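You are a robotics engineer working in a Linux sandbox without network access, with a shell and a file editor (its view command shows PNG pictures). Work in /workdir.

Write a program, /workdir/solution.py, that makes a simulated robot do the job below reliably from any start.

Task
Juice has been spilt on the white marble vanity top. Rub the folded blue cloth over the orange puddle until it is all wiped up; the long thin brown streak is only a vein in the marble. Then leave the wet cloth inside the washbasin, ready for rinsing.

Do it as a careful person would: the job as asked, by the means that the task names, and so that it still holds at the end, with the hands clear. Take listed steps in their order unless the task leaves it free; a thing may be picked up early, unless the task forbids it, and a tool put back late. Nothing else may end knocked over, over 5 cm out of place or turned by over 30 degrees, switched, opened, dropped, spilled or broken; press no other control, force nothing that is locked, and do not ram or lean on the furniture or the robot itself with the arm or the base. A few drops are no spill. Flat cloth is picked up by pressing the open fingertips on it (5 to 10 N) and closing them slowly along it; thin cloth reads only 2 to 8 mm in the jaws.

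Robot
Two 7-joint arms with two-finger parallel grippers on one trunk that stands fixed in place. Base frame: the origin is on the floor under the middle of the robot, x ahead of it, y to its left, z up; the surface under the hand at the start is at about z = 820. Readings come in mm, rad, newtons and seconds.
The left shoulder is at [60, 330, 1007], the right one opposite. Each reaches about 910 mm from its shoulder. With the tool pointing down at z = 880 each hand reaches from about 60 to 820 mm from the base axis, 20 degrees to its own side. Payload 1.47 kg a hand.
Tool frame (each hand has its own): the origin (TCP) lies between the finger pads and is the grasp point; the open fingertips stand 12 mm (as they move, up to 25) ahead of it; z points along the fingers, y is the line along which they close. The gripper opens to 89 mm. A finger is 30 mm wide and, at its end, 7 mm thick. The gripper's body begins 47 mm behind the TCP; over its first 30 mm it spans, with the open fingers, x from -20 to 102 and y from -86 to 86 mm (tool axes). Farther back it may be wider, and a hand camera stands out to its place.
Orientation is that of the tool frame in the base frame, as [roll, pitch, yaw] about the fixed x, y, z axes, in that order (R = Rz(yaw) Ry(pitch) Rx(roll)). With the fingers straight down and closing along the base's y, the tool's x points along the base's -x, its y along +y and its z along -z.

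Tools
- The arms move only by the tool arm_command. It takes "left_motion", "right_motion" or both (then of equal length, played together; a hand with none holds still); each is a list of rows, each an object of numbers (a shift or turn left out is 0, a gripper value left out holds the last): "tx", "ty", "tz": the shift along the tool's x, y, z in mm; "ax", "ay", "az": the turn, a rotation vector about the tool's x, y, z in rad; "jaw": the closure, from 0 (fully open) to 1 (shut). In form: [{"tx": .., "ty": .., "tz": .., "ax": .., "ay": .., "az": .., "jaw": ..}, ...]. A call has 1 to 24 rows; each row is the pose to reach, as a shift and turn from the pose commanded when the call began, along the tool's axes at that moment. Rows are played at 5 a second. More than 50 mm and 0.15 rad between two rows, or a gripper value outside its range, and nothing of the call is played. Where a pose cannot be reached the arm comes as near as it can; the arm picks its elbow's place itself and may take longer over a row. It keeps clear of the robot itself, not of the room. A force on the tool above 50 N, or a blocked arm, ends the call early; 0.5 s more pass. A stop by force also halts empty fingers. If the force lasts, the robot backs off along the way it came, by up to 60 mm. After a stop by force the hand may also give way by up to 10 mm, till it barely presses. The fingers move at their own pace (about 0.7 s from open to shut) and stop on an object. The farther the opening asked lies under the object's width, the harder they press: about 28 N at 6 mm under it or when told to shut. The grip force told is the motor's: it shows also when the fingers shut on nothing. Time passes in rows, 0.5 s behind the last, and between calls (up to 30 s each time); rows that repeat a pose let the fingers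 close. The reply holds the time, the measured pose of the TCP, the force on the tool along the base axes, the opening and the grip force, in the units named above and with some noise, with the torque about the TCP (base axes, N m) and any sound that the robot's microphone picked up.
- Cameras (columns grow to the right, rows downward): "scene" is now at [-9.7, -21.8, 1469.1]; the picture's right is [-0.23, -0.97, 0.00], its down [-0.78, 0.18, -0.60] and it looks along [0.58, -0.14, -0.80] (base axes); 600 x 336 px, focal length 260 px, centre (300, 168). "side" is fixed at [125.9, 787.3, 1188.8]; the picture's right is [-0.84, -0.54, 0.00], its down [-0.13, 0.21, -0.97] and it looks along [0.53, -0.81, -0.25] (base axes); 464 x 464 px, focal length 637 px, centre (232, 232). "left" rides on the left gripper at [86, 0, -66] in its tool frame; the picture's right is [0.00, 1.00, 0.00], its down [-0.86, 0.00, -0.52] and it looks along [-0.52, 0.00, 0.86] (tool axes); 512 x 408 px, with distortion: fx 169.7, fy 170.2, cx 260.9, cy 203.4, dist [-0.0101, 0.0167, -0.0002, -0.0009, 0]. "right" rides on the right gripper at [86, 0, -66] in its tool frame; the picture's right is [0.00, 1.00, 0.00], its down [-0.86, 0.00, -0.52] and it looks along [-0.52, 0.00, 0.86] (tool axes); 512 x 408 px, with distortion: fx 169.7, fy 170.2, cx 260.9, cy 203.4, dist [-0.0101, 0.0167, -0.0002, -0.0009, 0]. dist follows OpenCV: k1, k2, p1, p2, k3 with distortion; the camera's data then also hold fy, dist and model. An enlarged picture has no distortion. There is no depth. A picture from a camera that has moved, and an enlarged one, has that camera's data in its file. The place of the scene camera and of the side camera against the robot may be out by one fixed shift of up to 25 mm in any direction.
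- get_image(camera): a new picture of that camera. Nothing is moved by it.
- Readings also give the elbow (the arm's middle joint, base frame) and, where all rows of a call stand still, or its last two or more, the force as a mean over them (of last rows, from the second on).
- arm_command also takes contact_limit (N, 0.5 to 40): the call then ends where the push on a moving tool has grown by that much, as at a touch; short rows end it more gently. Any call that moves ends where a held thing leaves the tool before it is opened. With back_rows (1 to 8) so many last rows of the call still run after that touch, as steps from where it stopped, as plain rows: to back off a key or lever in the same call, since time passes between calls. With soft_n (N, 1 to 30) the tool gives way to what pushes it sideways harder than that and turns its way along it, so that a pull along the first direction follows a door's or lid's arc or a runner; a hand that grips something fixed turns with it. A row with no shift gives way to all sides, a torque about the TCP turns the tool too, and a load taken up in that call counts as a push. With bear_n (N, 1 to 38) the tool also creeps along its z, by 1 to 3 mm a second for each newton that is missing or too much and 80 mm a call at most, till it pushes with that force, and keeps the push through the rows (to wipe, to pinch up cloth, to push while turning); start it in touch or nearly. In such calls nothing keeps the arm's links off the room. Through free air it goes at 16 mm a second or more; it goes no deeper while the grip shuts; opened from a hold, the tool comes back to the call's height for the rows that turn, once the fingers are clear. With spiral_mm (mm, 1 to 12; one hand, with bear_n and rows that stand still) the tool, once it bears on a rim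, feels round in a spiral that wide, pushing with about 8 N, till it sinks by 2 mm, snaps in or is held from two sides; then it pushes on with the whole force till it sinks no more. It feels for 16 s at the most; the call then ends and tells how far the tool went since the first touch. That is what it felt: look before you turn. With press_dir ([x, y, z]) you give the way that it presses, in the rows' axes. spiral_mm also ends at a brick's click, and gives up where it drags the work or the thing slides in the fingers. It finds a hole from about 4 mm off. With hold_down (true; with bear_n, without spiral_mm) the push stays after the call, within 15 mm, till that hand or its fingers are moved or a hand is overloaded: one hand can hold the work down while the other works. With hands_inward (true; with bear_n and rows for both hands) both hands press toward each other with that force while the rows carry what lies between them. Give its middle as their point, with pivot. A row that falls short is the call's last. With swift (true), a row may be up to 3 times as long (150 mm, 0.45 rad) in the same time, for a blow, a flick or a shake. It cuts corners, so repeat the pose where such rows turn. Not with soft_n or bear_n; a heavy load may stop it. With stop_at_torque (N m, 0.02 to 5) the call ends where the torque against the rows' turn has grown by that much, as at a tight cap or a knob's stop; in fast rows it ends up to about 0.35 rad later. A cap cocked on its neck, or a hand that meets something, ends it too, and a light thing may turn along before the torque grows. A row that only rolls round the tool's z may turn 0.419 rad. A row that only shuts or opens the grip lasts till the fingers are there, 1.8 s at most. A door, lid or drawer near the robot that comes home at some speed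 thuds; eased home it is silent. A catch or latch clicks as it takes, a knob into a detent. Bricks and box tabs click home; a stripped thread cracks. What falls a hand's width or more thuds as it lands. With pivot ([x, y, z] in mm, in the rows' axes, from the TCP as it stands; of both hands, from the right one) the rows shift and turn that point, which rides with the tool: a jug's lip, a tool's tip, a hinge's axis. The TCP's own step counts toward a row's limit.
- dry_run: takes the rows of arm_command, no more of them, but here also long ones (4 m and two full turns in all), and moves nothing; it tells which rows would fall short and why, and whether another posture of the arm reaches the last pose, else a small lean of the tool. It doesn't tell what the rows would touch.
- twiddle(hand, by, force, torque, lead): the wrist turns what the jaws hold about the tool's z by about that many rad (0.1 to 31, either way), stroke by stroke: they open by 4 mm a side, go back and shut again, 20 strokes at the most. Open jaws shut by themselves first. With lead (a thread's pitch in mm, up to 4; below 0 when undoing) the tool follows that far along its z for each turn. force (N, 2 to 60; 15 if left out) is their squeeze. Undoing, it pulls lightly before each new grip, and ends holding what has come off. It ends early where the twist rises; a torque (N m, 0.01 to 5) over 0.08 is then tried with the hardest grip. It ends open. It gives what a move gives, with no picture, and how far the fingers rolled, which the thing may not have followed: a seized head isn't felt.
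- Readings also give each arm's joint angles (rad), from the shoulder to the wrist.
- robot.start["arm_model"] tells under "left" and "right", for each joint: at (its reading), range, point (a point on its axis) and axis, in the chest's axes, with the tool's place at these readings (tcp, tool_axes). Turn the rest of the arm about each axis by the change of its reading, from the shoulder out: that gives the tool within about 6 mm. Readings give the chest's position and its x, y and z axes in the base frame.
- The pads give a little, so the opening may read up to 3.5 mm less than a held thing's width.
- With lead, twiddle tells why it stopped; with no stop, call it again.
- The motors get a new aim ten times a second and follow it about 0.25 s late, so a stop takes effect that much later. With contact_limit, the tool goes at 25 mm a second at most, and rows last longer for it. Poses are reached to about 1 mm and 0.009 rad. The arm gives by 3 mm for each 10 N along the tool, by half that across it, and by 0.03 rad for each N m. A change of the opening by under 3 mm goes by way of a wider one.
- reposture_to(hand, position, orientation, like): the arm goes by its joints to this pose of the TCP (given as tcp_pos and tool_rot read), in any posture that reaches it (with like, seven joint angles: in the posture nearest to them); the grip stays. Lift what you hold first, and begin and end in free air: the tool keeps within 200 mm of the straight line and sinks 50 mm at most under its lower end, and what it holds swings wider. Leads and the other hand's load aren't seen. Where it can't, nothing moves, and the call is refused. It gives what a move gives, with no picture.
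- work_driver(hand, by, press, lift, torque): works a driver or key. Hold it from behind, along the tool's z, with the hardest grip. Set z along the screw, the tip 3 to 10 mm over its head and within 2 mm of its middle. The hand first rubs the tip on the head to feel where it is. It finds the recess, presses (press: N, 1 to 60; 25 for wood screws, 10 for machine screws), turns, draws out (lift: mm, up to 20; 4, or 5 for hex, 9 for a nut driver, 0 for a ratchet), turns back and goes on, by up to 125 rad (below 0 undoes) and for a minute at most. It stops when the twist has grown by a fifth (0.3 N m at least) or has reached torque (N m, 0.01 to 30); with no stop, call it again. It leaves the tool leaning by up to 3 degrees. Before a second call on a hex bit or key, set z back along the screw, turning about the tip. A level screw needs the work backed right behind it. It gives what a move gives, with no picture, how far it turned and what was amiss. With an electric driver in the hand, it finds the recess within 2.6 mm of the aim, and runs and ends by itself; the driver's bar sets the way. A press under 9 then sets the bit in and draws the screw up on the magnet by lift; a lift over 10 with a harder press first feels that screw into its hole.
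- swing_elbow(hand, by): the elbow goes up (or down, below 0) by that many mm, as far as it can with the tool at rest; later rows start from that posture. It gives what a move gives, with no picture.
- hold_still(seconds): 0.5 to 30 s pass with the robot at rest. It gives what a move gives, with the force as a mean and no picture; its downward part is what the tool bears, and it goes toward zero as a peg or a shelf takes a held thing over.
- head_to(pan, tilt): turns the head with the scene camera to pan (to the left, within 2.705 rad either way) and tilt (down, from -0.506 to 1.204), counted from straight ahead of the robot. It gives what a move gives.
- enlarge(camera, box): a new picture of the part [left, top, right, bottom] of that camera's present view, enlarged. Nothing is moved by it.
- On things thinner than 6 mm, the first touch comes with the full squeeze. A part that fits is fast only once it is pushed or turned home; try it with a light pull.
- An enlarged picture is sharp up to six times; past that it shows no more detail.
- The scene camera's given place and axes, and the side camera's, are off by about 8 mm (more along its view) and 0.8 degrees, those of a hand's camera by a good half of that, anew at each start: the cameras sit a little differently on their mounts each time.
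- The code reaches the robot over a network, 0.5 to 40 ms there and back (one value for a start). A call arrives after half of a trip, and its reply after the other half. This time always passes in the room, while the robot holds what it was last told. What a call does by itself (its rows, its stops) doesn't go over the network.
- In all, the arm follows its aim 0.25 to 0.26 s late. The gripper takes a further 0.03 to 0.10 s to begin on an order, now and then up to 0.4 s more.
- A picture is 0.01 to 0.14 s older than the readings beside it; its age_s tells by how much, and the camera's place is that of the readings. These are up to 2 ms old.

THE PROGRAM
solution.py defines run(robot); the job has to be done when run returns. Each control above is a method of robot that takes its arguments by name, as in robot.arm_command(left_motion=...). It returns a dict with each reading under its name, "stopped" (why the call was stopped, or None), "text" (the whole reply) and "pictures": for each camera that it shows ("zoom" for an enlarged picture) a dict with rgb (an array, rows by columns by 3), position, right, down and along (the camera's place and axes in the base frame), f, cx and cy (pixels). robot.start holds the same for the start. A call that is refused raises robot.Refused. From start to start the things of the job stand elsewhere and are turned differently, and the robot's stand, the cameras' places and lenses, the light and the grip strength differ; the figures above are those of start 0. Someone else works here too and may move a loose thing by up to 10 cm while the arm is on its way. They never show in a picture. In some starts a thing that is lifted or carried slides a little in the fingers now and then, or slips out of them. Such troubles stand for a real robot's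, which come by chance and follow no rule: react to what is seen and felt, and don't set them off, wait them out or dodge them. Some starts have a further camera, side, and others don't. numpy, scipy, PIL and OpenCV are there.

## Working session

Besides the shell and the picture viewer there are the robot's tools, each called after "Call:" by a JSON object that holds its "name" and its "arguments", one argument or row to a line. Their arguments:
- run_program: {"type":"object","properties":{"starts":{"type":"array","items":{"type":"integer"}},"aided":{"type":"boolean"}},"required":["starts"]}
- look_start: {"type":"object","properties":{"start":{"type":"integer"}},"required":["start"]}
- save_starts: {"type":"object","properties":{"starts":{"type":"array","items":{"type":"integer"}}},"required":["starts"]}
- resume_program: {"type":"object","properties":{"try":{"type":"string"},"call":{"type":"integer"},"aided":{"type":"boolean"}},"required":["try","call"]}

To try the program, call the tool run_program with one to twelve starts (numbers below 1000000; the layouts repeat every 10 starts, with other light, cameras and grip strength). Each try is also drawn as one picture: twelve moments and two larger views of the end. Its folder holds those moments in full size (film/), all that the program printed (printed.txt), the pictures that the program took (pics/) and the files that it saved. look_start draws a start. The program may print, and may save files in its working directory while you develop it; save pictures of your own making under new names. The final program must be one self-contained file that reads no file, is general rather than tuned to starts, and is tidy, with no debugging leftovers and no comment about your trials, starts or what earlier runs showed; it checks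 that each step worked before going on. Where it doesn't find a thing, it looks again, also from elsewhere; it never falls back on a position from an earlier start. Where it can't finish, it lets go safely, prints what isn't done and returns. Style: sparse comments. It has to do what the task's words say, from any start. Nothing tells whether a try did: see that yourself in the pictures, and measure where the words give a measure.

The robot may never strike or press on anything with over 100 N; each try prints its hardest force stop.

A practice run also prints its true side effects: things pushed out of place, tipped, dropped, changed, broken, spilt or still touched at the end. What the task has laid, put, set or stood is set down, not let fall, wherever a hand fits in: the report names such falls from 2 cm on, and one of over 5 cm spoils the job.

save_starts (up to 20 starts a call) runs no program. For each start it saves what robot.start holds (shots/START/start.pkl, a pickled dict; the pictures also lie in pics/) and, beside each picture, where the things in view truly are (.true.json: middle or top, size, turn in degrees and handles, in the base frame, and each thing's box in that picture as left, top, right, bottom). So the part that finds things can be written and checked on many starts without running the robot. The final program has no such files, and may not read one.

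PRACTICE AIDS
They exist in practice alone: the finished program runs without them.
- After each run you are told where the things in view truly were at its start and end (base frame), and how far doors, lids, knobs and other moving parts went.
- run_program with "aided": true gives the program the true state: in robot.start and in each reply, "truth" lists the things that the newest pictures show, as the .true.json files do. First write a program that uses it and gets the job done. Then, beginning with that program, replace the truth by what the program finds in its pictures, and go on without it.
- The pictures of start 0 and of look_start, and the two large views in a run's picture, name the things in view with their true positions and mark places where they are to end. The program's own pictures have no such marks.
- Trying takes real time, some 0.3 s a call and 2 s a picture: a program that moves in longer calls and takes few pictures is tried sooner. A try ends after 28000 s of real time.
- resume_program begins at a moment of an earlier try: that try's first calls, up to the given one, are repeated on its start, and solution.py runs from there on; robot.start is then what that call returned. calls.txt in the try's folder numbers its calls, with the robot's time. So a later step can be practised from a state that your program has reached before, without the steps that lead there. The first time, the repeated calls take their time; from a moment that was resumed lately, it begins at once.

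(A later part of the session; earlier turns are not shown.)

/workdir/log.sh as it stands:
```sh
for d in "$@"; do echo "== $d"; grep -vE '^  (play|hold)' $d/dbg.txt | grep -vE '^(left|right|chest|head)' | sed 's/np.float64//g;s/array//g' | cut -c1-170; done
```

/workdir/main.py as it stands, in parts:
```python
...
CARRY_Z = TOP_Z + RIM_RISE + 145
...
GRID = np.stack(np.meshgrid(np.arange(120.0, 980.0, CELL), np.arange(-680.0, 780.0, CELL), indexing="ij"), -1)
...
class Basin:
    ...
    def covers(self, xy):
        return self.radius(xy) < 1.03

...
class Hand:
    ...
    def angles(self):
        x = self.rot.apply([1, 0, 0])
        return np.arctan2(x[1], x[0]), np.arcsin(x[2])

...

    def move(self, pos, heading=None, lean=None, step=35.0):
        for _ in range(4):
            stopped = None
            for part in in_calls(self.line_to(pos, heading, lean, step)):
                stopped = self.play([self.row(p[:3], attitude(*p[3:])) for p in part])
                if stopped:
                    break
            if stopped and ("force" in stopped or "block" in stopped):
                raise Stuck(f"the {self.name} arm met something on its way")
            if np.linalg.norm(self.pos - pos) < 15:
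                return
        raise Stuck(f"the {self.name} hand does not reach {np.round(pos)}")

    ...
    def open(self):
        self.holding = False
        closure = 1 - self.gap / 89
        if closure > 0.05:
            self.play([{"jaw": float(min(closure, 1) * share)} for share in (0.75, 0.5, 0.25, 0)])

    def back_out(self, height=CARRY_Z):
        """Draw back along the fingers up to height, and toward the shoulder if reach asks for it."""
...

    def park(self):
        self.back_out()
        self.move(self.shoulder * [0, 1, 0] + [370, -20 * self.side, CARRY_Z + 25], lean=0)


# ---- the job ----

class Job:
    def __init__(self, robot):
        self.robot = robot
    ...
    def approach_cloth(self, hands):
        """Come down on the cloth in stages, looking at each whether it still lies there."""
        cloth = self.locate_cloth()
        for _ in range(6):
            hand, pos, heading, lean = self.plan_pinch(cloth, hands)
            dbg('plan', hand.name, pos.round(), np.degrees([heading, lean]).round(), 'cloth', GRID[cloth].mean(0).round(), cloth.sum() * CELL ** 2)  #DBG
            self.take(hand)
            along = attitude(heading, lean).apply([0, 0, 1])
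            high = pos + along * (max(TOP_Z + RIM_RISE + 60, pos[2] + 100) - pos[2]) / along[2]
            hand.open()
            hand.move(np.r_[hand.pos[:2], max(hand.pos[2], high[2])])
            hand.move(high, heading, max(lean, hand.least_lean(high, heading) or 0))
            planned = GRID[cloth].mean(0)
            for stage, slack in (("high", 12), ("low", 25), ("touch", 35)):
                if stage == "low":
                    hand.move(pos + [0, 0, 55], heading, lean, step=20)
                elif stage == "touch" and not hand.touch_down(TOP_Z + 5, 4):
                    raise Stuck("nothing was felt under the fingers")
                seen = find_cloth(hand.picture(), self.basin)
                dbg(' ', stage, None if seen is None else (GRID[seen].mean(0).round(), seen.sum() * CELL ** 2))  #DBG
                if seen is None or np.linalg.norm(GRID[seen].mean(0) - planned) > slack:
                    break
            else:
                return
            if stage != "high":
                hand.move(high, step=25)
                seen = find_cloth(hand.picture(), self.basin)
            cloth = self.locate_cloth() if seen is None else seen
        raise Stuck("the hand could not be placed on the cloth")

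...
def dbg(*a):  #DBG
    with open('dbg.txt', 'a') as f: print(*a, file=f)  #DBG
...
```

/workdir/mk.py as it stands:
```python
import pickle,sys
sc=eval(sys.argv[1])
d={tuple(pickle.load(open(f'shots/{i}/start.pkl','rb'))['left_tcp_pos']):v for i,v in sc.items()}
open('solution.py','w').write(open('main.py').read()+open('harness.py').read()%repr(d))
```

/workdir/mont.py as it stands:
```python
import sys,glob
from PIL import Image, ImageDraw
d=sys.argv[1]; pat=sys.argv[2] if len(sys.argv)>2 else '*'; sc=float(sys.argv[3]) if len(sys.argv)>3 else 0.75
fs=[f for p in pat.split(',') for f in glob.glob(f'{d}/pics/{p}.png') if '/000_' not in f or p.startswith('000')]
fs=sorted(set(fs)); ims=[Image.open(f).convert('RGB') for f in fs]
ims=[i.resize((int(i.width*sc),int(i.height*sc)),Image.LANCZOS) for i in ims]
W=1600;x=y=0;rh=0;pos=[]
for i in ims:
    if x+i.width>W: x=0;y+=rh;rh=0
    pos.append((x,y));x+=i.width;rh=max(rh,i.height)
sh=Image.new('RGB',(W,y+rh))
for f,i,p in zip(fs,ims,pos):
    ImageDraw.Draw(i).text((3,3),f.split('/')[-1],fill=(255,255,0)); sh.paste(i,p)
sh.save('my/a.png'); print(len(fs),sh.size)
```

View /workdir/runs/007_start10/film.png

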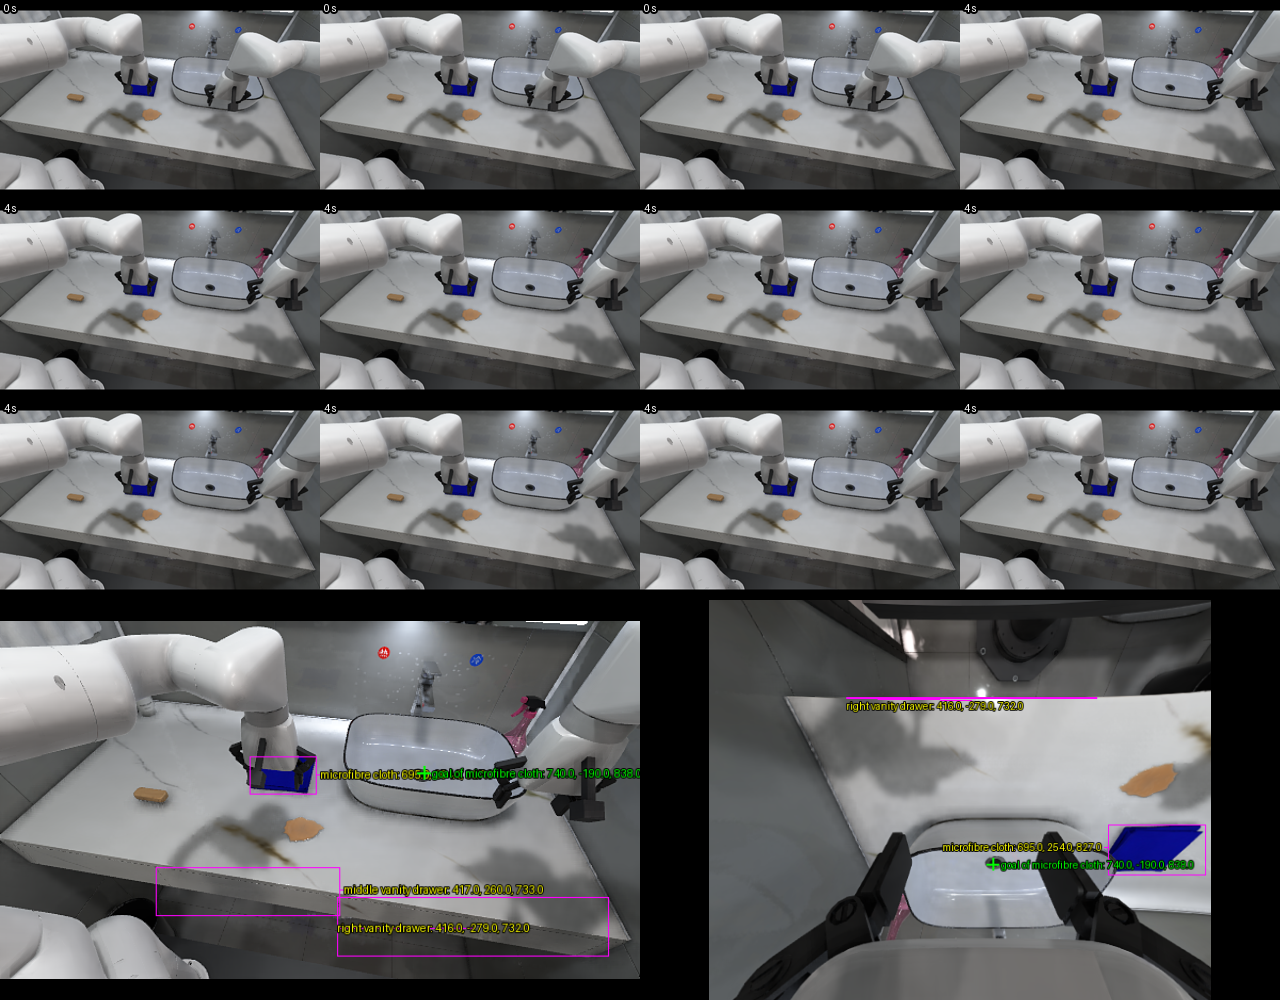

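```bash
cd /workdir && for d in runs/005_* runs/006_* runs/007_*; do echo $d; grep -m3 'play' $d/dbg.txt | cut -c1-200; done
```

```text
runs/005_start0
runs/005_start2
runs/005_start9
runs/006_start1
  play 5 [] 1.6 [ 369.4 -309.7 1113.2] [-180.    0.] F [0.3, -0.2, -0.3] gap 88.7 elbow [-4.6, -479.9, 1257.1] j [2.107, -2.651] None
  play 1 [] 5.4 [ 402.5  228.5 1085. ] [180.   0.] F [0.0, 0.0, -0.1] gap 88.6 elbow [7.7, 386.8, 1295.6] j [2.1, -2.742] None
  play 14 [] 8.7 [ 503.1  213.5 1045.2] [-86.   0.] F [-0.8, -0.3, 0.0] gap 88.6 elbow [92.4, 325.1, 1304.9] j [1.894, -1.241] None
runs/006_start3
  play 6 [] 1.9 [ 370.  -310.5 1115.4] [180.   0.] F [0.4, 0.5, -0.3] gap 88.5 elbow [-20.9, -447.2, 1266.4] j [2.107, -2.751] None
  play 3 [] 5.6 [ 428.9  172.  1090.9] [-180.   -0.] F [0.6, -0.3, -0.2] gap 88.8 elbow [71.0, 401.6, 1296.0] j [1.953, -2.529] None
  play 1 [] 6.9 [ 429.   172.2 1090.5] [-180.   -0.] F [-0.7, 0.2, 0.3] gap 88.8 elbow [70.3, 400.5, 1294.5] j [1.951, -2.531] None
runs/006_start4
  play 3 [] 1.2 [ 425.9 -179.4 1090.7] [-180.   -0.] F [0.0, -0.2, 0.5] gap 88.6 elbow [85.1, -428.4, 1284.1] j [1.962, -2.45] None
  play 5 [] 3.5 [ 372.  -307.6 1114.4] [-180.   -0.] F [-0.1, -0.4, 0.9] gap 88.6 elbow [24.4, -517.1, 1238.5] j [2.082, -2.515] None
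  play 1 [] 7.3 [ 405.5  222.9 1099.5] [180.   0.] F [0.4, -0.6, -0.2] gap 89.0 elbow [13.2, 381.8, 1296.6] j [2.042, -2.74] None
runs/006_start5
  play 2 [] 1.0 [ 440.9 -141.4 1089.8] [180.   0.] F [-0.2, 0.4, 0.1] gap 88.7 elbow [92.9, -384.5, 1297.9] j [1.878, -2.494] None
  play 6 [] 2.7 [ 369.5 -310.3 1114.9] [180.  -0.] F [-0.1, 0.5, 0.1] gap 88.7 elbow [16.1, -512.6, 1241.6] j [2.089, -2.539] None
  play 1 [] 6.2 [ 417.7  198.  1089.9] [-180.   -0.] F [0.3, -0.2, 0.5] gap 88.9 elbow [89.3, 460.7, 1271.8] j [1.998, -2.393] None
runs/006_start6
  play 2 [] 1.0 [ 422.9 -186.  1090.6] [-180.   -0.] F [-0.3, 0.4, 0.1] gap 88.7 elbow [87.7, -442.9, 1281.8] j [1.976, -2.433] None
  play 4 [] 2.3 [ 370.1 -311.3 1114.7] [-180.   -0.] F [0.3, 0.1, 0.3] gap 88.7 elbow [26.7, -518.8, 1231.3] j [2.087, -2.503] None
  play 1 [] 6.1 [ 366.7  137.7 1118.7] [-180.    0.] F [-0.3, 0.2, -0.1] gap 88.7 elbow [39.4, 401.0, 1297.8] j [1.974, -2.435] None
runs/006_start7
  play 3 [] 1.2 [ 421.2 -188.8 1090.9] [-180.   -0.] F [0.3, 0.0, -0.1] gap 88.6 elbow [82.9, -440.5, 1285.4] j [1.983, -2.443] None
  play 4 [] 2.5 [ 369.1 -310.3 1113.7] [-180.   -0.] F [0.9, -0.2, -0.2] gap 88.6 elbow [22.9, -516.4, 1233.7] j [2.091, -2.513] None
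  play 2 [] 6.1 [ 412.3  208.2 1090. ] [-180.   -0.] F [-0.3, -0.5, 0.6] gap 88.6 elbow [57.6, 434.5, 1285.9] j [2.033, -2.525] None
runs/006_start8
  play 5 [] 1.6 [ 369.7 -310.  1115. ] [180.   0.] F [0.5, 0.6, -1.0] gap 89.0 elbow [-16.6, -462.5, 1263.0] j [2.105, -2.71] None
  play 1 [] 5.6 [ 346.   183.4 1104.8] [180.   0.] F [0.4, -0.2, 0.1] gap 89.2 elbow [17.5, 446.0, 1278.5] j [2.122, -2.423] None
  play 14 [] 9.1 [ 527.9  218.2 1053.6] [-85.  -0.] F [0.7, 0.0, 0.2] gap 89.2 elbow [112.0, 317.1, 1303.4] j [1.787, -1.25] None
runs/006_start9
  play 3 [] 1.2 [ 411.1 -212.2 1089.5] [180.  -0.] F [-0.4, 0.8, 1.3] gap 88.7 elbow [71.5, -464.3, 1269.9] j [2.033, -2.429] None
  play 4 [] 2.5 [ 369.7 -308.8 1117. ] [180.  -0.] F [0.0, -0.1, 0.5] gap 88.7 elbow [28.2, -522.0, 1231.6] j [2.079, -2.498] None
  play 1 [] 6.4 [ 372.7  117.3 1110.6] [180.   0.] F [0.8, -0.5, 0.4] gap 88.8 elbow [41.4, 376.6, 1297.3] j [1.958, -2.463] None
runs/007_start10
  play 3 [] 1.2 [ 431.1 -167.4 1090. ] [180.  -0.] F [-0.3, -0.2, 0.1] gap 88.5 elbow [86.3, -415.3, 1290.2] j [1.937, -2.463] None
  play 5 [] 3.6 [ 384.2 -278.9 1109.6] [-180.   -0.] F [-0.3, 0.1, 0.3] gap 88.5 elbow [28.1, -491.3, 1256.5] j [2.077, -2.531] stopped in row 5 (right hand): the arm was blocked (forearm on something
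runs/007_start11
  play 6 [] 1.8 [ 370.4 -310.3 1115.4] [-180.    0.] F [-0.9, -0.3, 0.0] gap 88.9 elbow [-18.7, -452.9, 1264.5] j [2.103, -2.737] None
  play 1 [] 5.7 [ 351.5  172.7 1112.8] [180.   0.] F [-0.5, -0.1, 0.2] gap 88.9 elbow [-0.7, 400.9, 1288.6] j [2.077, -2.548] None
  play 14 [] 9.0 [ 479.4  190.9 1056.7] [-87.  -0.] F [0.2, 0.2, 0.1] gap 88.9 elbow [75.7, 326.5, 1303.4] j [1.918, -1.176] None
runs/007_start12
  play 6 [] 1.8 [ 369.6 -309.9 1114.9] [180.   0.] F [0.9, 0.4, 0.0] gap 88.6 elbow [-14.6, -465.9, 1262.1] j [2.105, -2.705] None
  play 1 [] 5.8 [ 354.6  165.9 1101.9] [180.   0.] F [0.7, -0.9, 0.4] gap 88.6 elbow [27.7, 430.2, 1284.8] j [2.094, -2.423] None
  play 14 [] 9.2 [ 475.6  208.3 1050.8] [-85.   0.] F [0.1, -0.2, 0.6] gap 88.6 elbow [71.8, 345.5, 1304.2] j [1.969, -1.141] None
runs/007_start13
  play 2 [] 1.0 [ 442.5 -134.6 1088.9] [180.  -0.] F [-0.2, 0.7, -0.3] gap 89.0 elbow [76.3, -353.1, 1303.0] j [1.869, -2.585] None
  play 6 [] 2.8 [ 370.9 -309.4 1116.2] [180.  -0.] F [0.5, 0.2, -0.8] gap 89.0 elbow [-10.0, -462.7, 1262.4] j [2.096, -2.697] None
  play 2 [] 6.4 [ 433.2  161.7 1089. ] [180.  -0.] F [0.6, 0.8, -1.3] gap 88.9 elbow [65.1, 372.6, 1300.1] j [1.934, -2.59] None
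runs/007_start14
  play 1 [] 0.8 [ 433.1 -159.  1090.4] [180.  -0.] F [0.2, -0.8, 0.9] gap 88.8 elbow [89.1, -406.4, 1292.6] j [1.92, -2.463] None
  play 5 [] 2.3 [ 369.8 -311.4 1114.5] [-180.   -0.] F [-0.1, 0.4, 0.0] gap 88.8 elbow [18.6, -516.0, 1234.4] j [2.091, -2.525] None
  play 1 [] 6.3 [ 350.5  174.9 1095.3] [-180.    0.] F [0.1, -0.5, 0.4] gap 89.0 elbow [25.8, 441.3, 1279.8] j [2.135, -2.41] None
runs/007_start15
  play 5 [] 1.6 [ 369.2 -310.4 1114.9] [180.   0.] F [-0.3, 0.3, -0.2] gap 88.6 elbow [-2.3, -482.6, 1256.2] j [2.101, -2.651] None
  play 1 [] 5.6 [ 347.2  181.3 1109.6] [-180.   -0.] F [0.5, 0.2, -0.5] gap 88.9 elbow [19.1, 440.3, 1280.0] j [2.101, -2.426] None
  play 14 [] 8.9 [ 501.9  198.5 1055.4] [-87.   0.] F [0.0, -0.7, 0.3] gap 88.9 elbow [93.9, 329.5, 1303.7] j [1.861, -1.194] Nonegrep: runs/005_start0/dbg.txt: No such file or directory
grep: runs/005_start2/dbg.txt: No such file or directory
grep: runs/005_start9/dbg.txt: No such file or directory
```

```bash
cd /workdir && bash log.sh runs/007_start13 runs/007_start15; grep -o 'elbow \[[^]]*\]' runs/007_start15/dbg.txt | tail -32 | tr '\n' ' '
```

```text
== runs/007_start13
SCENARIO ('carry', (-150, 200), 1090, 0.6)
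basin 0.54905867277321 [ 687.5 -237.5] [1. 0.]
puddle [424.95118191  92.98561151] things 773
plan left [648. 200. 840.] [2. 0.] cloth [648. 200.] 36593.75
  high (([642., 209.]), (35956.25))
  low (([644., 208.]), (35575.0))
  touch (([641., 205.]), (37268.75))
SLIP clock: 35.6
in basin 1.07 1.42
plan left [540. -40. 965.] [-45.   0.] cloth [527. -24.] 26331.25
  high (([561., -53.]), (10150.0))
plan left [550. -30. 965.] [-45.   0.] cloth [561. -53.] 10150.0
  high (([561., -54.]), (10143.75))
  low (([561., -53.]), (10025.0))
  touch (([406.,  88.]), (29562.5))
plan left [550. -30. 965.] [-45.   0.] cloth [561. -54.] 10075.0
  high (([561., -54.]), (10118.75))
  low (([561., -53.]), (10143.75))
  touch (([406.,  89.]), (29181.25))
plan left [550. -30. 965.] [-45.   0.] cloth [561. -54.] 10093.75
  high (([561., -54.]), (10106.25))
  low (([561., -54.]), (10118.75))
  touch (([407.,  92.]), (27068.75))
plan left [550. -30. 965.] [-45.   0.] cloth [561. -54.] 10137.5
  high (([561., -54.]), (10100.0))
  low (([561., -54.]), (10031.25))
  touch (([404.,  97.]), (26700.0))
plan left [550. -30. 965.] [-45.   0.] cloth [561. -54.] 10087.5
  high (([561., -54.]), (10143.75))
  low (([561., -54.]), (10018.75))
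  touch (([404.,  96.]), (26375.0))
== runs/007_start15
SCENARIO ('carry', (-90, 290), 1090, 0.3)
basin 0.6004855960052737 [ 680.  -232.5] [1. 0.]
puddle [417.53784057 106.53128153] things 833
plan left [643. 213. 840.] [0. 0.] cloth [643. 213.] 37606.25
  high (([647., 196.]), (38318.75))
plan left [647. 196. 840.] [0. 0.] cloth [647. 196.] 38318.75
  high (([647., 195.]), (38381.25))
  low (([644., 194.]), (42043.75))
  touch (([632., 189.]), (47806.25))
SLIP clock: 35.0
in basin 1.21 1.52
plan right [570.  80. 840.] [93.  0.] cloth [583.  64.] 17362.5
  high (([588.,  72.]), (17156.25))
  low (([588.,  71.]), (17643.75))
  touch (([581.,  71.]), (16381.25))
lay [ 660. -236.  873.] [ 9. 19.]
in basin 0.22 0.46
elbow [-2.3, -482.6, 1256.2] elbow [19.1, 440.3, 1280.0] elbow [93.9, 329.5, 1303.7] elbow [218.1, 249.1, 1247.2] elbow [218.1, 248.4, 1245.4] elbow [226.1, 244.9, 1238.7] elbow [233.9, 232.7, 1230.0] elbow [243.2, 223.8, 1213.4] elbow [243.2, 223.8, 1213.4] elbow [241.3, 223.7, 1217.9] elbow [238.5, 252.9, 1232.2] elbow [168.8, 249.9, 1274.9] elbow [166.5, 248.5, 1272.5] elbow [166.5, 248.5, 1272.5] elbow [166.5, 248.5, 1272.5] elbow [-26.7, 432.3, 1270.9] elbow [-3.4, -479.9, 1255.1] elbow [222.5, -161.5, 1192.9] elbow [211.8, -143.9, 1187.6] elbow [209.1, -140.1, 1176.9] elbow [209.1, -140.1, 1176.9] elbow [209.2, -143.7, 1183.5] elbow [195.8, -180.4, 1228.5] elbow [93.6, -344.8, 1303.2] elbow [158.0, -260.9, 1279.6] elbow [195.3, -241.5, 1261.9] elbow [191.1, -243.7, 1259.1] elbow [190.9, -243.2, 1259.8] elbow [97.9, -341.6, 1300.4] elbow [-21.1, -455.4, 1264.6] 
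```

```bash
cd /workdir && python - <<'E'
s=open('main.py').read()
s=s.replace('''    def move(self, pos, heading=None, lean=None, step=35.0):
        for _ in range(4):
            stopped = None
''','''    def tuck_elbow(self):
        """Raise an elbow that stands out to the side, where a wall may be."""
        if self.side * (self.readings[self.name + "_elbow"][1] - self.shoulder[1]) > 40:
            self.readings.update(self.robot.swing_elbow(hand=self.name, by=80))
            dbg('  swing', self.readings['clock'], self.pos, self.readings[self.name + '_elbow'], self.readings[self.name + '_joint angles'], self.readings['stopped'])  #DBG

    def move(self, pos, heading=None, lean=None, step=35.0):
        self.tuck_elbow()
        for _ in range(4):
            stopped = None
''')
s=s.replace('''            for stage, slack in (("high", 12), ("low", 25), ("touch", 35)):
''','''            draped = self.basin.covers(GRID[cloth]).any()
            for stage, slack in (("high", 12), ("low", 25), ("touch", np.inf if draped else 35)):
''')
s=s.replace("[370, -20 * self.side, CARRY_Z + 25]","[360, -25 * self.side, CARRY_Z + 25]")
open('main.py','w').write(s)
E
python mk.py "{10:('half',[(0,110),(0,85),(0,110)]),13:('carry',(-150,200),1090,0.6),18:('half',[(0,110),(0,50),(0,110)]),19:('carry',(-260,120),1090,0.3)}"; python -m py_compile solution.py
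```

```text
(no output)
```

Call:
{"name": "run_program", "arguments": {
  "starts": [10,13,18,19]
}}

```text
start 10: the program ran to its end; ended at 113 s after 62 calls; force stops 0; side effects: none; picture: runs/008_start10/film.png
truly, at the start (base frame, mm): microfibre cloth middle [695.0, 254.0, 827.0]; basin bowl top [740.0, -190.0, 838.0], turned -90.0 degrees; right vanity drawer middle [416.0, -279.0, 732.0], slid to 0.0 (shut 0.0, open 300.0); middle vanity drawer middle [417.0, 260.0, 733.0], slid to 0.0 (shut 0.0, open 300.0)
truly, at the end (base frame, mm): microfibre cloth middle [725.0, -176.0, 860.0]; basin bowl top [740.0, -190.0, 838.0], turned -90.0 degrees; right vanity drawer middle [416.0, -279.0, 732.0], slid to 0.0 (shut 0.0, open 300.0); middle vanity drawer middle [417.0, 260.0, 733.0], slid to 0.0 (shut 0.0, open 300.0); nail brush middle [500.0, 611.0, 837.0], turned -90.0 degrees
truly, parts that move: right vanity drawer slides from 0 (shut) to 300 (open) mm: 0 at the start, 0 to 0 on the way, 0 at the end; middle vanity drawer slides from 0 (shut) to 300 (open) mm: 0 at the start, 0 to 0 on the way, 0 at the end; tap lever turns from 0 (shut) to 24 (open) degrees: -0 at the start, -0 to -0 on the way, -0 at the end; tap temperature collar turns from -45 (shut) to 45 (open) degrees: -0 at the start, -0 to -0 on the way, -0 at the end
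('half', [(0, 110), (0, 85), (0, 110)])
Done: the juice is wiped up and the cloth lies in the basin.

start 13: the program ran to its end; ended at 81 s after 54 calls; force stops 0; side effects: blue cloth was laid on the spill, not wiped over it; picture: runs/008_start13/film.png
truly, at the start (base frame, mm): microfibre cloth middle [645.0, 204.0, 827.0]; basin bowl top [690.0, -240.0, 838.0], turned -90.0 degrees; middle vanity drawer middle [367.0, 210.0, 733.0], slid to 0.0 (shut 0.0, open 300.0); nail brush middle [509.0, 450.0, 837.0], turned -90.0 degrees; right vanity drawer middle [366.0, -328.0, 732.0], slid to 0.0 (shut 0.0, open 300.0)
truly, at the end (base frame, mm): microfibre cloth middle [694.0, -243.0, 860.0]; basin bowl top [690.0, -240.0, 838.0], turned -90.0 degrees; nail brush middle [509.0, 450.0, 837.0], turned -90.0 degrees; right vanity drawer middle [366.0, -328.0, 732.0], slid to 0.0 (shut 0.0, open 300.0); middle vanity drawer middle [367.0, 210.0, 733.0], slid to 0.0 (shut 0.0, open 300.0)
truly, parts that move: middle vanity drawer slides from 0 (shut) to 300 (open) mm: 0 at the start, 0 to 0 on the way, 0 at the end; right vanity drawer slides from 0 (shut) to 300 (open) mm: 0 at the start, 0 to 0 on the way, 0 at the end; tap lever turns from 0 (shut) to 24 (open) degrees: -0 at the start, -0 to -0 on the way, -0 at the end; spray trigger turns from 0 (shut) to 24 (open) degrees: -0 at the start, -0 to -0 on the way, -0 at the end
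('carry', (-150, 200), 1090, 0.6)
The cloth slipped out of the fingers; looking for it.
Done: the juice is wiped up and the cloth lies in the basin.

start 18: the program ran to its end; ended at 109 s after 59 calls; force stops 0; side effects: none; picture: runs/008_start18/film.png
truly, at the start (base frame, mm): microfibre cloth middle [695.0, 254.0, 827.0]; basin bowl top [740.0, -190.0, 838.0], turned -90.0 degrees; nail brush middle [500.0, 408.0, 837.0], turned -90.0 degrees; middle vanity drawer middle [417.0, 260.0, 733.0], slid to 0.0 (shut 0.0, open 300.0); right vanity drawer middle [416.0, -279.0, 732.0], slid to 0.0 (shut 0.0, open 300.0)
truly, at the end (base frame, mm): microfibre cloth middle [743.0, -186.0, 860.0]; basin bowl top [740.0, -190.0, 838.0], turned -90.0 degrees; nail brush middle [500.0, 408.0, 837.0], turned -90.0 degrees; right vanity drawer middle [416.0, -279.0, 732.0], slid to 0.0 (shut 0.0, open 300.0); middle vanity drawer middle [417.0, 260.0, 733.0], slid to 0.0 (shut 0.0, open 300.0)
truly, parts that move: middle vanity drawer slides from 0 (shut) to 300 (open) mm: 0 at the start, 0 to 0 on the way, 0 at the end; right vanity drawer slides from 0 (shut) to 300 (open) mm: 0 at the start, 0 to 0 on the way, 0 at the end; tap lever turns from 0 (shut) to 24 (open) degrees: -0 at the start, -0 to -0 on the way, -0 at the end; tap temperature collar turns from -45 (shut) to 45 (open) degrees: -0 at the start, -0 to -0 on the way, -0 at the end; spray trigger turns from 0 (shut) to 24 (open) degrees: -0 at the start, -0 to -0 on the way, -0 at the end
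('half', [(0, 110), (0, 50), (0, 110)])
Done: the juice is wiped up and the cloth lies in the basin.

start 19: the program ran to its end; ended at 84 s after 50 calls; force stops 0; side effects: blue cloth was laid on the spill, not wiped over it; picture: runs/008_start19/film.png
truly, at the start (base frame, mm): microfibre cloth middle [595.0, 154.0, 827.0]; basin bowl top [640.0, -290.0, 838.0], turned -90.0 degrees; middle vanity drawer middle [317.0, 160.0, 733.0], slid to 0.0 (shut 0.0, open 300.0); right vanity drawer middle [316.0, -379.0, 732.0], slid to 0.0 (shut 0.0, open 300.0); nail brush middle [236.0, 400.0, 837.0], turned -90.0 degrees
truly, at the end (base frame, mm): microfibre cloth middle [640.0, -301.0, 866.0]; basin bowl top [640.0, -290.0, 838.0], turned -90.0 degrees; nail brush middle [236.0, 400.0, 837.0], turned -90.0 degrees; right vanity drawer middle [316.0, -379.0, 732.0], slid to 0.0 (shut 0.0, open 300.0); middle vanity drawer middle [317.0, 160.0, 733.0], slid to 0.0 (shut 0.0, open 300.0)
truly, parts that move: middle vanity drawer slides from 0 (shut) to 300 (open) mm: 0 at the start, 0 to 0 on the way, 0 at the end; right vanity drawer slides from 0 (shut) to 300 (open) mm: 0 at the start, 0 to 0 on the way, 0 at the end; tap lever turns from 0 (shut) to 24 (open) degrees: -0 at the start, -0 to -0 on the way, -0 at the end; spray trigger turns from 0 (shut) to 24 (open) degrees: -0 at the start, -0 to -0 on the way, -0 at the end
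('carry', (-260, 120), 1090, 0.3)
The cloth slipped out of the fingers; looking for it.
Done: the juice is wiped up and the cloth lies in the basin.
```

```bash
cd /workdir; bash log.sh runs/008_start10 runs/008_start18 runs/008_start13 runs/008_start19; ls runs/008_start10/pics runs/008_start18/pics | grep png | tr '\n' ' '
```

```text
== runs/008_start10
SCENARIO ('half', [(0, 110), (0, 85), (0, 110)])
  swing 1.6 [ 431.1 -167.2 1021.4] [44.8, -350.8, 1304.7] [0.597, -0.248, -0.166, 2.14, -0.042, 1.248, -2.691] None
basin 0.6406600241652248 [ 725.  -187.5] [1. 0.]
puddle [466.43860562 145.96253902] things 574
plan left [688. 251. 840.] [0. 0.] cloth [688. 251.] 35981.25
  high (([700., 257.]), (35562.5))
plan left [700. 257. 840.] [0. 0.] cloth [700. 257.] 35562.5
  high (([700., 258.]), (35850.0))
  low (([701., 257.]), (35662.5))
  touch (([701., 255.]), (37256.25))
inspect [339, 0, 510, 184] 1.0 0.97 things 574 orange max/mean 0.394 0.337 [(6981, 0.5400000214576721), (3162, 0.33000001311302185)]
juice 6318.75 [472.77200791 144.77744807]
rub 110 4.0 81
inspect [338, 0, 510, 186] 1.0 0.98 things 574 orange max/mean 0.327 0.28 [(8431, 0.550000011920929), (3125, 0.33000001311302185)]
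juice 8431.25 [473.34692365 154.28280208]
rub 110 6.0 99
inspect [339, 0, 510, 184] 1.0 0.97 things 574 orange max/mean 0.005 -0.001 [(3043, 0.3400000035762787)]
lay [ 709. -175.  873.] [-38.  33.]
in basin 0.27 0.58
== runs/008_start18
SCENARIO ('half', [(0, 110), (0, 50), (0, 110)])
basin 0.6681633725914532 [ 747.5 -195. ] [ 0.99862953 -0.05233596]
puddle [471.05057351 148.82168926] things 727
  swing 7.8 [ 424.3  266.2 1023.1] [23.6, 402.4, 1292.9] [0.77, -0.426, -0.503, 2.239, -0.209, 1.288, -2.777] None
plan left [691. 257. 840.] [0. 0.] cloth [691. 257.] 35375.0
  swing 10.9 [ 426.3  267.4 1089.4] [12.2, 353.8, 1300.5] [0.311, -0.361, -0.115, 2.047, -0.04, 1.454, -2.934] None
  high (([695., 254.]), (35250.0))
  low (([697., 253.]), (35368.75))
  touch (([696., 251.]), (36137.5))
inspect [337, 0, 510, 184] 1.0 0.98 things 964 orange max/mean 0.381 0.339 [(6812, 0.5400000214576721), (2818, 0.33000001311302185)]
juice 6100.0 [469.77459016 145.69928279]
rub 90 4.0 81
inspect [337, 0, 510, 185] 1.0 0.98 things 924 orange max/mean 0.243 0.159 [(5581, 0.5400000214576721), (2718, 0.33000001311302185)]
juice 5581.25 [469.55207167 138.06270997]
rub 90 4.0 81
inspect [337, 0, 510, 185] 1.0 0.98 things 934 orange max/mean 0.002 -0.001 [(2781, 0.33000001311302185)]
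lay [ 724. -177.  873.] [-37.  38.]
in basin 0.26 0.52
== runs/008_start13
SCENARIO ('carry', (-150, 200), 1090, 0.6)
basin 0.5599989198481671 [ 687.5 -237.5] [1. 0.]
puddle [424.91512346  92.99382716] things 773
  swing 6.6 [ 433.5  161.9 1047.4] [66.7, 378.6, 1300.8] [1.052, -0.283, -0.55, 2.056, -0.152, 1.332, -2.585] None
plan left [648. 200. 840.] [2. 0.] cloth [648. 200.] 36581.25
  swing 9.0 [ 433.2  161.5 1089.3] [64.9, 376.3, 1303.4] [1.052, -0.276, -0.534, 1.932, -0.141, 1.45, -2.592] None
  swing 10.5 [ 433.2  161.5 1089.4] [64.9, 376.3, 1303.4] [1.052, -0.276, -0.534, 1.932, -0.141, 1.45, -2.592] None
  high (([642., 209.]), (35900.0))
  low (([644., 208.]), (35725.0))
  touch (([641., 206.]), (37912.5))
SLIP clock: 38.4
in basin 1.07 1.46
plan left [530. -40. 965.] [-32.   0.] cloth [527. -22.] 26931.25
  high (([563., -54.]), (10200.0))
plan left [550. -30. 965.] [-45.   0.] cloth [563. -54.] 10200.0
  high (([563., -54.]), (10300.0))
  low (([564., -54.]), (10193.75))
  touch (([402., 143.]), (26825.0))
lay [ 673. -224.  873.] [-42.  36.]
in basin 0.27 0.55
== runs/008_start19
SCENARIO ('carry', (-260, 120), 1090, 0.3)
  swing 1.2 [ 405.6 -222.8 1028.8] [25.8, -418.8, 1289.3] [0.951, -0.471, -0.534, 2.244, -0.243, 1.318, -2.613] None
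  swing 3.4 [ 405.5 -222.4 1088.9] [17.2, -388.5, 1293.2] [0.71, -0.417, -0.319, 2.075, -0.129, 1.466, -2.71] None
basin 0.5946693264200859 [ 632.5 -295. ] [1. 0.]
puddle [370.62365011  52.7024838 ] things 0
plan left [590. 157. 840.] [2. 0.] cloth [590. 157.] 35218.75
  high (([600., 152.]), (34412.5))
  low (([602., 151.]), (32393.75))
  touch (([603., 150.]), (31843.75))
SLIP clock: 39.3
in basin 1.45 2.04
plan left [ 330. -170.  840.] [-45.   0.] cloth [ 367. -174.] 27881.25
  high (([ 364., -173.]), (27156.25))
  low (([ 362., -172.]), (27562.5))
  touch (([ 359., -166.]), (27168.75))
lay [ 619. -280.  873.] [-48.  36.]
in basin 0.22 0.42
000_left.png 000_right.png 000_scene.png 000_side.png 004_right.png 007_left.png 012_left.png 015_left.png 017_left.png 020_left.png 026_left.png 027_zoom.png 034_left.png 040_left.png 041_zoom.png 048_left.png 061_left.png 062_zoom.png 071_left.png 075_left.png 077_side.png 078_scene.png 000_left.png 000_right.png 000_scene.png 000_side.png 003_right.png 007_left.png 013_left.png 016_left.png 018_left.png 025_left.png 026_zoom.png 033_left.png 039_left.png 040_zoom.png 047_left.png 058_left.png 059_zoom.png 068_left.png 072_left.png 074_side.png 075_scene.png 
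```

View /workdir/runs/008_start10/film.png

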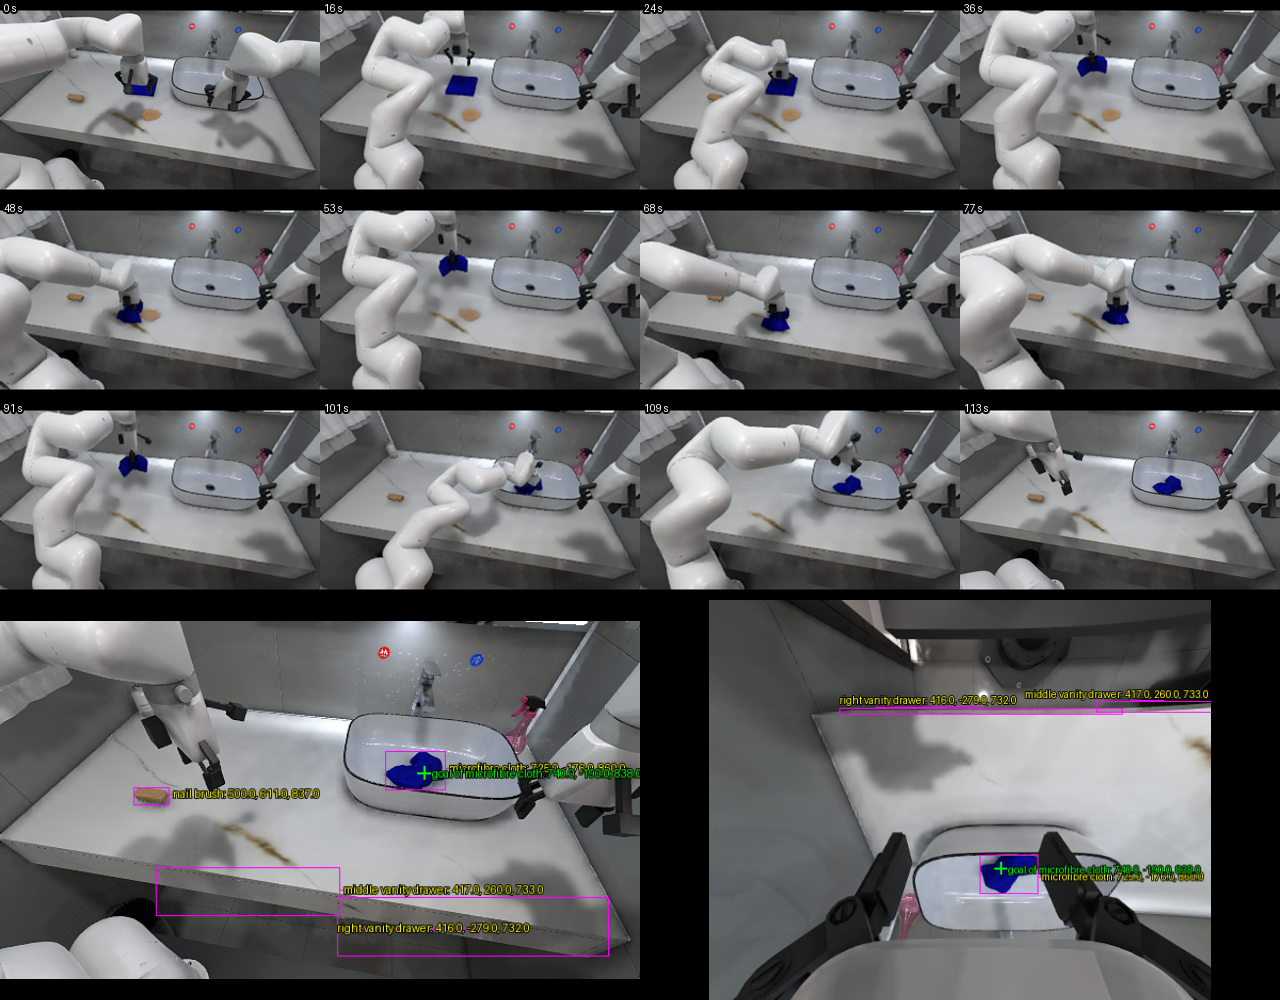

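```bash
cd /workdir && for d in runs/008_*; do echo $d; grep -E 'play|swing' $d/dbg.txt | head -5 | cut -c1-170; done; python mont.py runs/008_start18 '*zoom.png' 0.6
```

```text
runs/008_start10
  swing 1.6 [ 431.1 -167.2 1021.4] [44.8, -350.8, 1304.7] [0.597, -0.248, -0.166, 2.14, -0.042, 1.248, -2.691] None
  play 3 [] 2.7 [ 431.8 -167.7 1089.9] [180.  -0.] F [0.1, 0.3, -0.8] gap 88.5 elbow [44.8, -350.8, 1304.7] j [1.946, -2.693] None
  play 5 [] 4.2 [ 359.7 -305.7 1115.5] [180.  -0.] F [-0.9, 0.4, -0.1] gap 88.5 elbow [-46.2, -394.9, 1279.3] j [2.138, -2.899] None
  play 2 [] 8.2 [ 422.7  188.5 1090.7] [-180.   -0.] F [0.1, 1.0, 0.9] gap 88.6 elbow [38.1, 366.4, 1298.0] j [1.993, -2.697] None
  play 1 [] 9.6 [ 422.7  188.7 1090.4] [-180.   -0.] F [0.9, 0.3, 0.0] gap 88.6 elbow [37.5, 368.6, 1300.8] j [1.993, -2.697] None
runs/008_start13
  play 2 [] 1.0 [ 442.7 -133.7 1089.6] [180.  -0.] F [-0.3, 0.8, -0.2] gap 89.0 elbow [77.3, -352.1, 1303.0] j [1.864, -2.583] None
  play 6 [] 2.8 [ 360.7 -305.4 1115.3] [180.  -0.] F [0.4, 0.1, -1.0] gap 89.0 elbow [-16.0, -468.7, 1257.4] j [2.121, -2.67] None
  swing 6.6 [ 433.5  161.9 1047.4] [66.7, 378.6, 1300.8] [1.052, -0.283, -0.55, 2.056, -0.152, 1.332, -2.585] None
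  play 2 [] 7.5 [ 433.1  161.4 1089.3] [180.  -0.] F [0.1, -0.2, 0.0] gap 88.9 elbow [64.9, 376.3, 1303.4] j [1.932, -2.59] None
  swing 9.0 [ 433.2  161.5 1089.3] [64.9, 376.3, 1303.4] [1.052, -0.276, -0.534, 1.932, -0.141, 1.45, -2.592] None
runs/008_start18
  play 1 [] 0.8 [ 383.9  -76.8 1090. ] [-180.    0.] F [-0.6, 0.2, -0.3] gap 89.0 elbow [51.8, -342.8, 1305.8] j [1.929, -2.464] None
  play 7 [] 3.5 [ 360.5 -303.4 1115.5] [-180.    0.] F [-0.2, 0.4, 0.4] gap 89.0 elbow [-37.5, -414.9, 1273.0] j [2.131, -2.831] None
  swing 7.8 [ 424.3  266.2 1023.1] [23.6, 402.4, 1292.9] [0.77, -0.426, -0.503, 2.239, -0.209, 1.288, -2.777] None
  play 3 [] 8.9 [ 426.1  267.2 1089.9] [180.  -0.] F [-0.3, -0.4, 1.2] gap 88.8 elbow [22.6, 400.9, 1297.5] j [2.044, -2.789] None
  swing 10.9 [ 426.3  267.4 1089.4] [12.2, 353.8, 1300.5] [0.311, -0.361, -0.115, 2.047, -0.04, 1.454, -2.934] None
runs/008_start19
  swing 1.2 [ 405.6 -222.8 1028.8] [25.8, -418.8, 1289.3] [0.951, -0.471, -0.534, 2.244, -0.243, 1.318, -2.613] None
  play 3 [] 2.4 [ 405.2 -222.5 1089.1] [-180.   -0.] F [0.8, -0.3, -0.5] gap 88.8 elbow [27.1, -416.9, 1291.1] j [2.072, -2.621] None
  swing 3.4 [ 405.5 -222.4 1088.9] [17.2, -388.5, 1293.2] [0.71, -0.417, -0.319, 2.075, -0.129, 1.466, -2.71] None
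  play 3 [] 4.5 [ 359.7 -306.4 1115.2] [-180.   -0.] F [-0.1, 0.8, 0.6] gap 88.8 elbow [-34.8, -429.1, 1270.6] j [2.136, -2.808] None
  play 3 [] 8.7 [ 430.9  167.3 1090. ] [180.  -0.] F [0.2, -0.9, 0.6] gap 88.8 elbow [48.8, 356.0, 1305.8] j [1.948, -2.674] NoneTraceback (most recent call last):
    fh = fp.fileno()
         ^^^^^^^^^
AttributeError: '_idat' object has no attribute 'fileno'

During handling of the above exception, another exception occurred:

Traceback (most recent call last):
  File "/workdir/mont.py", line 14, in <module>
    sh.save('my/a.png'); print(len(fs),sh.size)
    ~~~~~~~^^^^^^^^^^^^
ValueError: cannot write empty image
```

View /workdir/my/a.png

View /workdir/runs/008_start13/film.png

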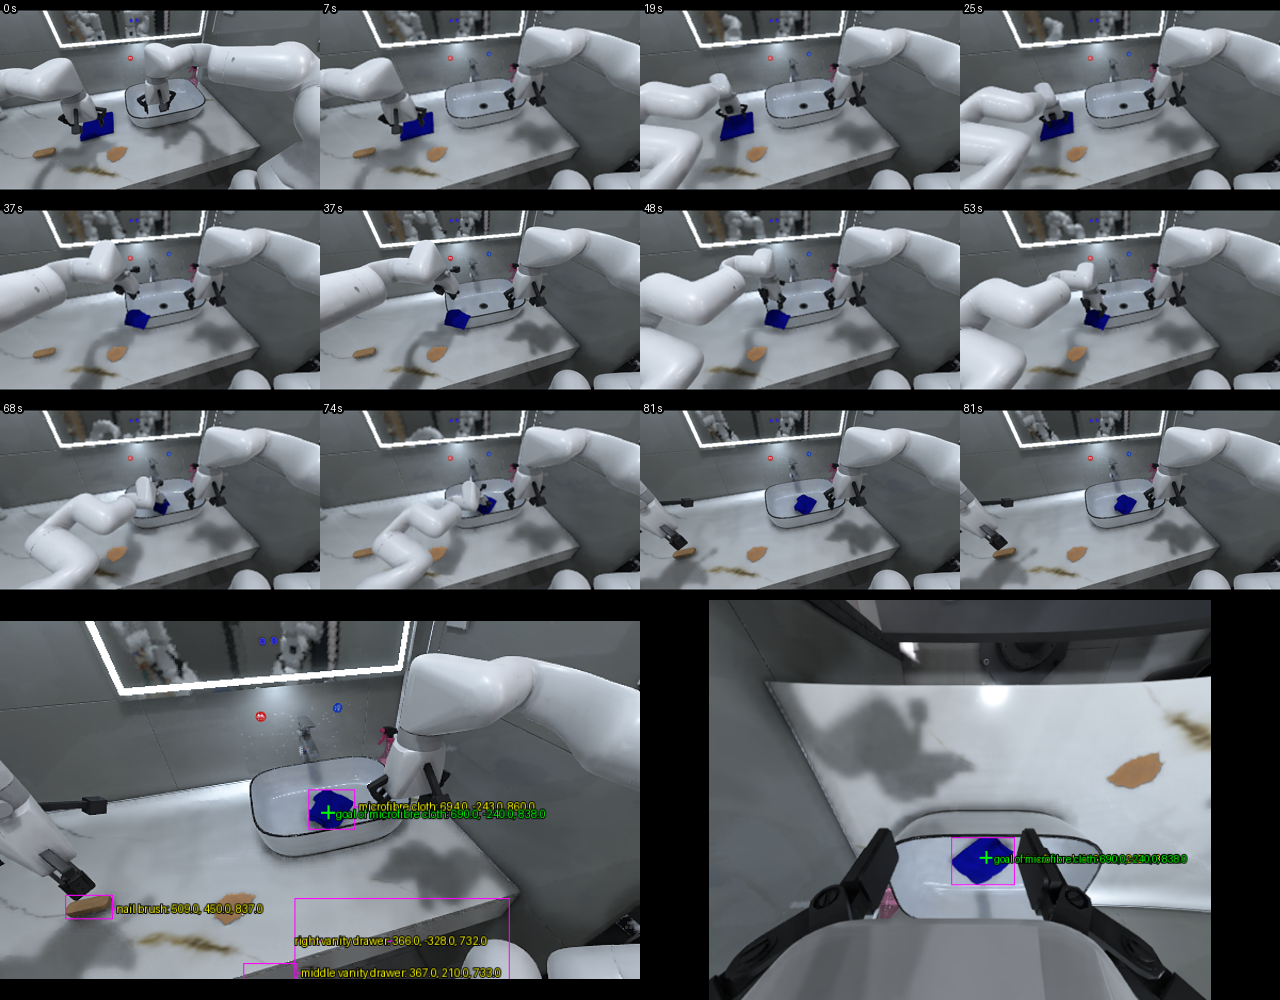

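```bash
cd /workdir && python - <<'E'
s=open('main.py').read()
old=s[s.index("    def park(self):"):s.index("# ---- the job ----")]
new='''    def park(self):
        """Go to rest before the shoulder, in short legs so that the elbow stays tucked in."""
        self.back_out()
        rest = [360, self.shoulder[1] - 25 * self.side, CARRY_Z + 25, 0]
        for pose in np.linspace(np.r_[self.pos, self.angles()[1]], rest, 4)[1:]:
            self.move(pose[:3], lean=pose[3])


'''
s=s.replace(old,new)
open('main.py','w').write(s)
E
cp main.py solution.py; python -m py_compile solution.py; cat mont.py; python mont.py runs/008_start18 'zoom' 0.6
```

```text
import sys,glob
from PIL import Image, ImageDraw
d=sys.argv[1]; pat=sys.argv[2] if len(sys.argv)>2 else '*'; sc=float(sys.argv[3]) if len(sys.argv)>3 else 0.75
fs=[f for p in pat.split(',') for f in glob.glob(f'{d}/pics/{p}.png') if '/000_' not in f or p.startswith('000')]
fs=sorted(set(fs)); ims=[Image.open(f).convert('RGB') for f in fs]
ims=[i.resize((int(i.width*sc),int(i.height*sc)),Image.LANCZOS) for i in ims]
W=1600;x=y=0;rh=0;pos=[]
for i in ims:
    if x+i.width>W: x=0;y+=rh;rh=0
    pos.append((x,y));x+=i.width;rh=max(rh,i.height)
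sh=Image.new('RGB',(W,y+rh))
for f,i,p in zip(fs,ims,pos):
    ImageDraw.Draw(i).text((3,3),f.split('/')[-1],fill=(255,255,0)); sh.paste(i,p)
sh.save('my/a.png'); print(len(fs),sh.size)
Traceback (most recent call last):
    fh = fp.fileno()
         ^^^^^^^^^
AttributeError: '_idat' object has no attribute 'fileno'

During handling of the above exception, another exception occurred:

Traceback (most recent call last):
  File "/workdir/mont.py", line 14, in <module>
    sh.save('my/a.png'); print(len(fs),sh.size)
    ~~~~~~~^^^^^^^^^^^^
ValueError: cannot write empty image
```

```bash
cd /workdir && python mont.py runs/008_start18 '*zoom' 0.6
```

```text
3 (1600, 246)
```

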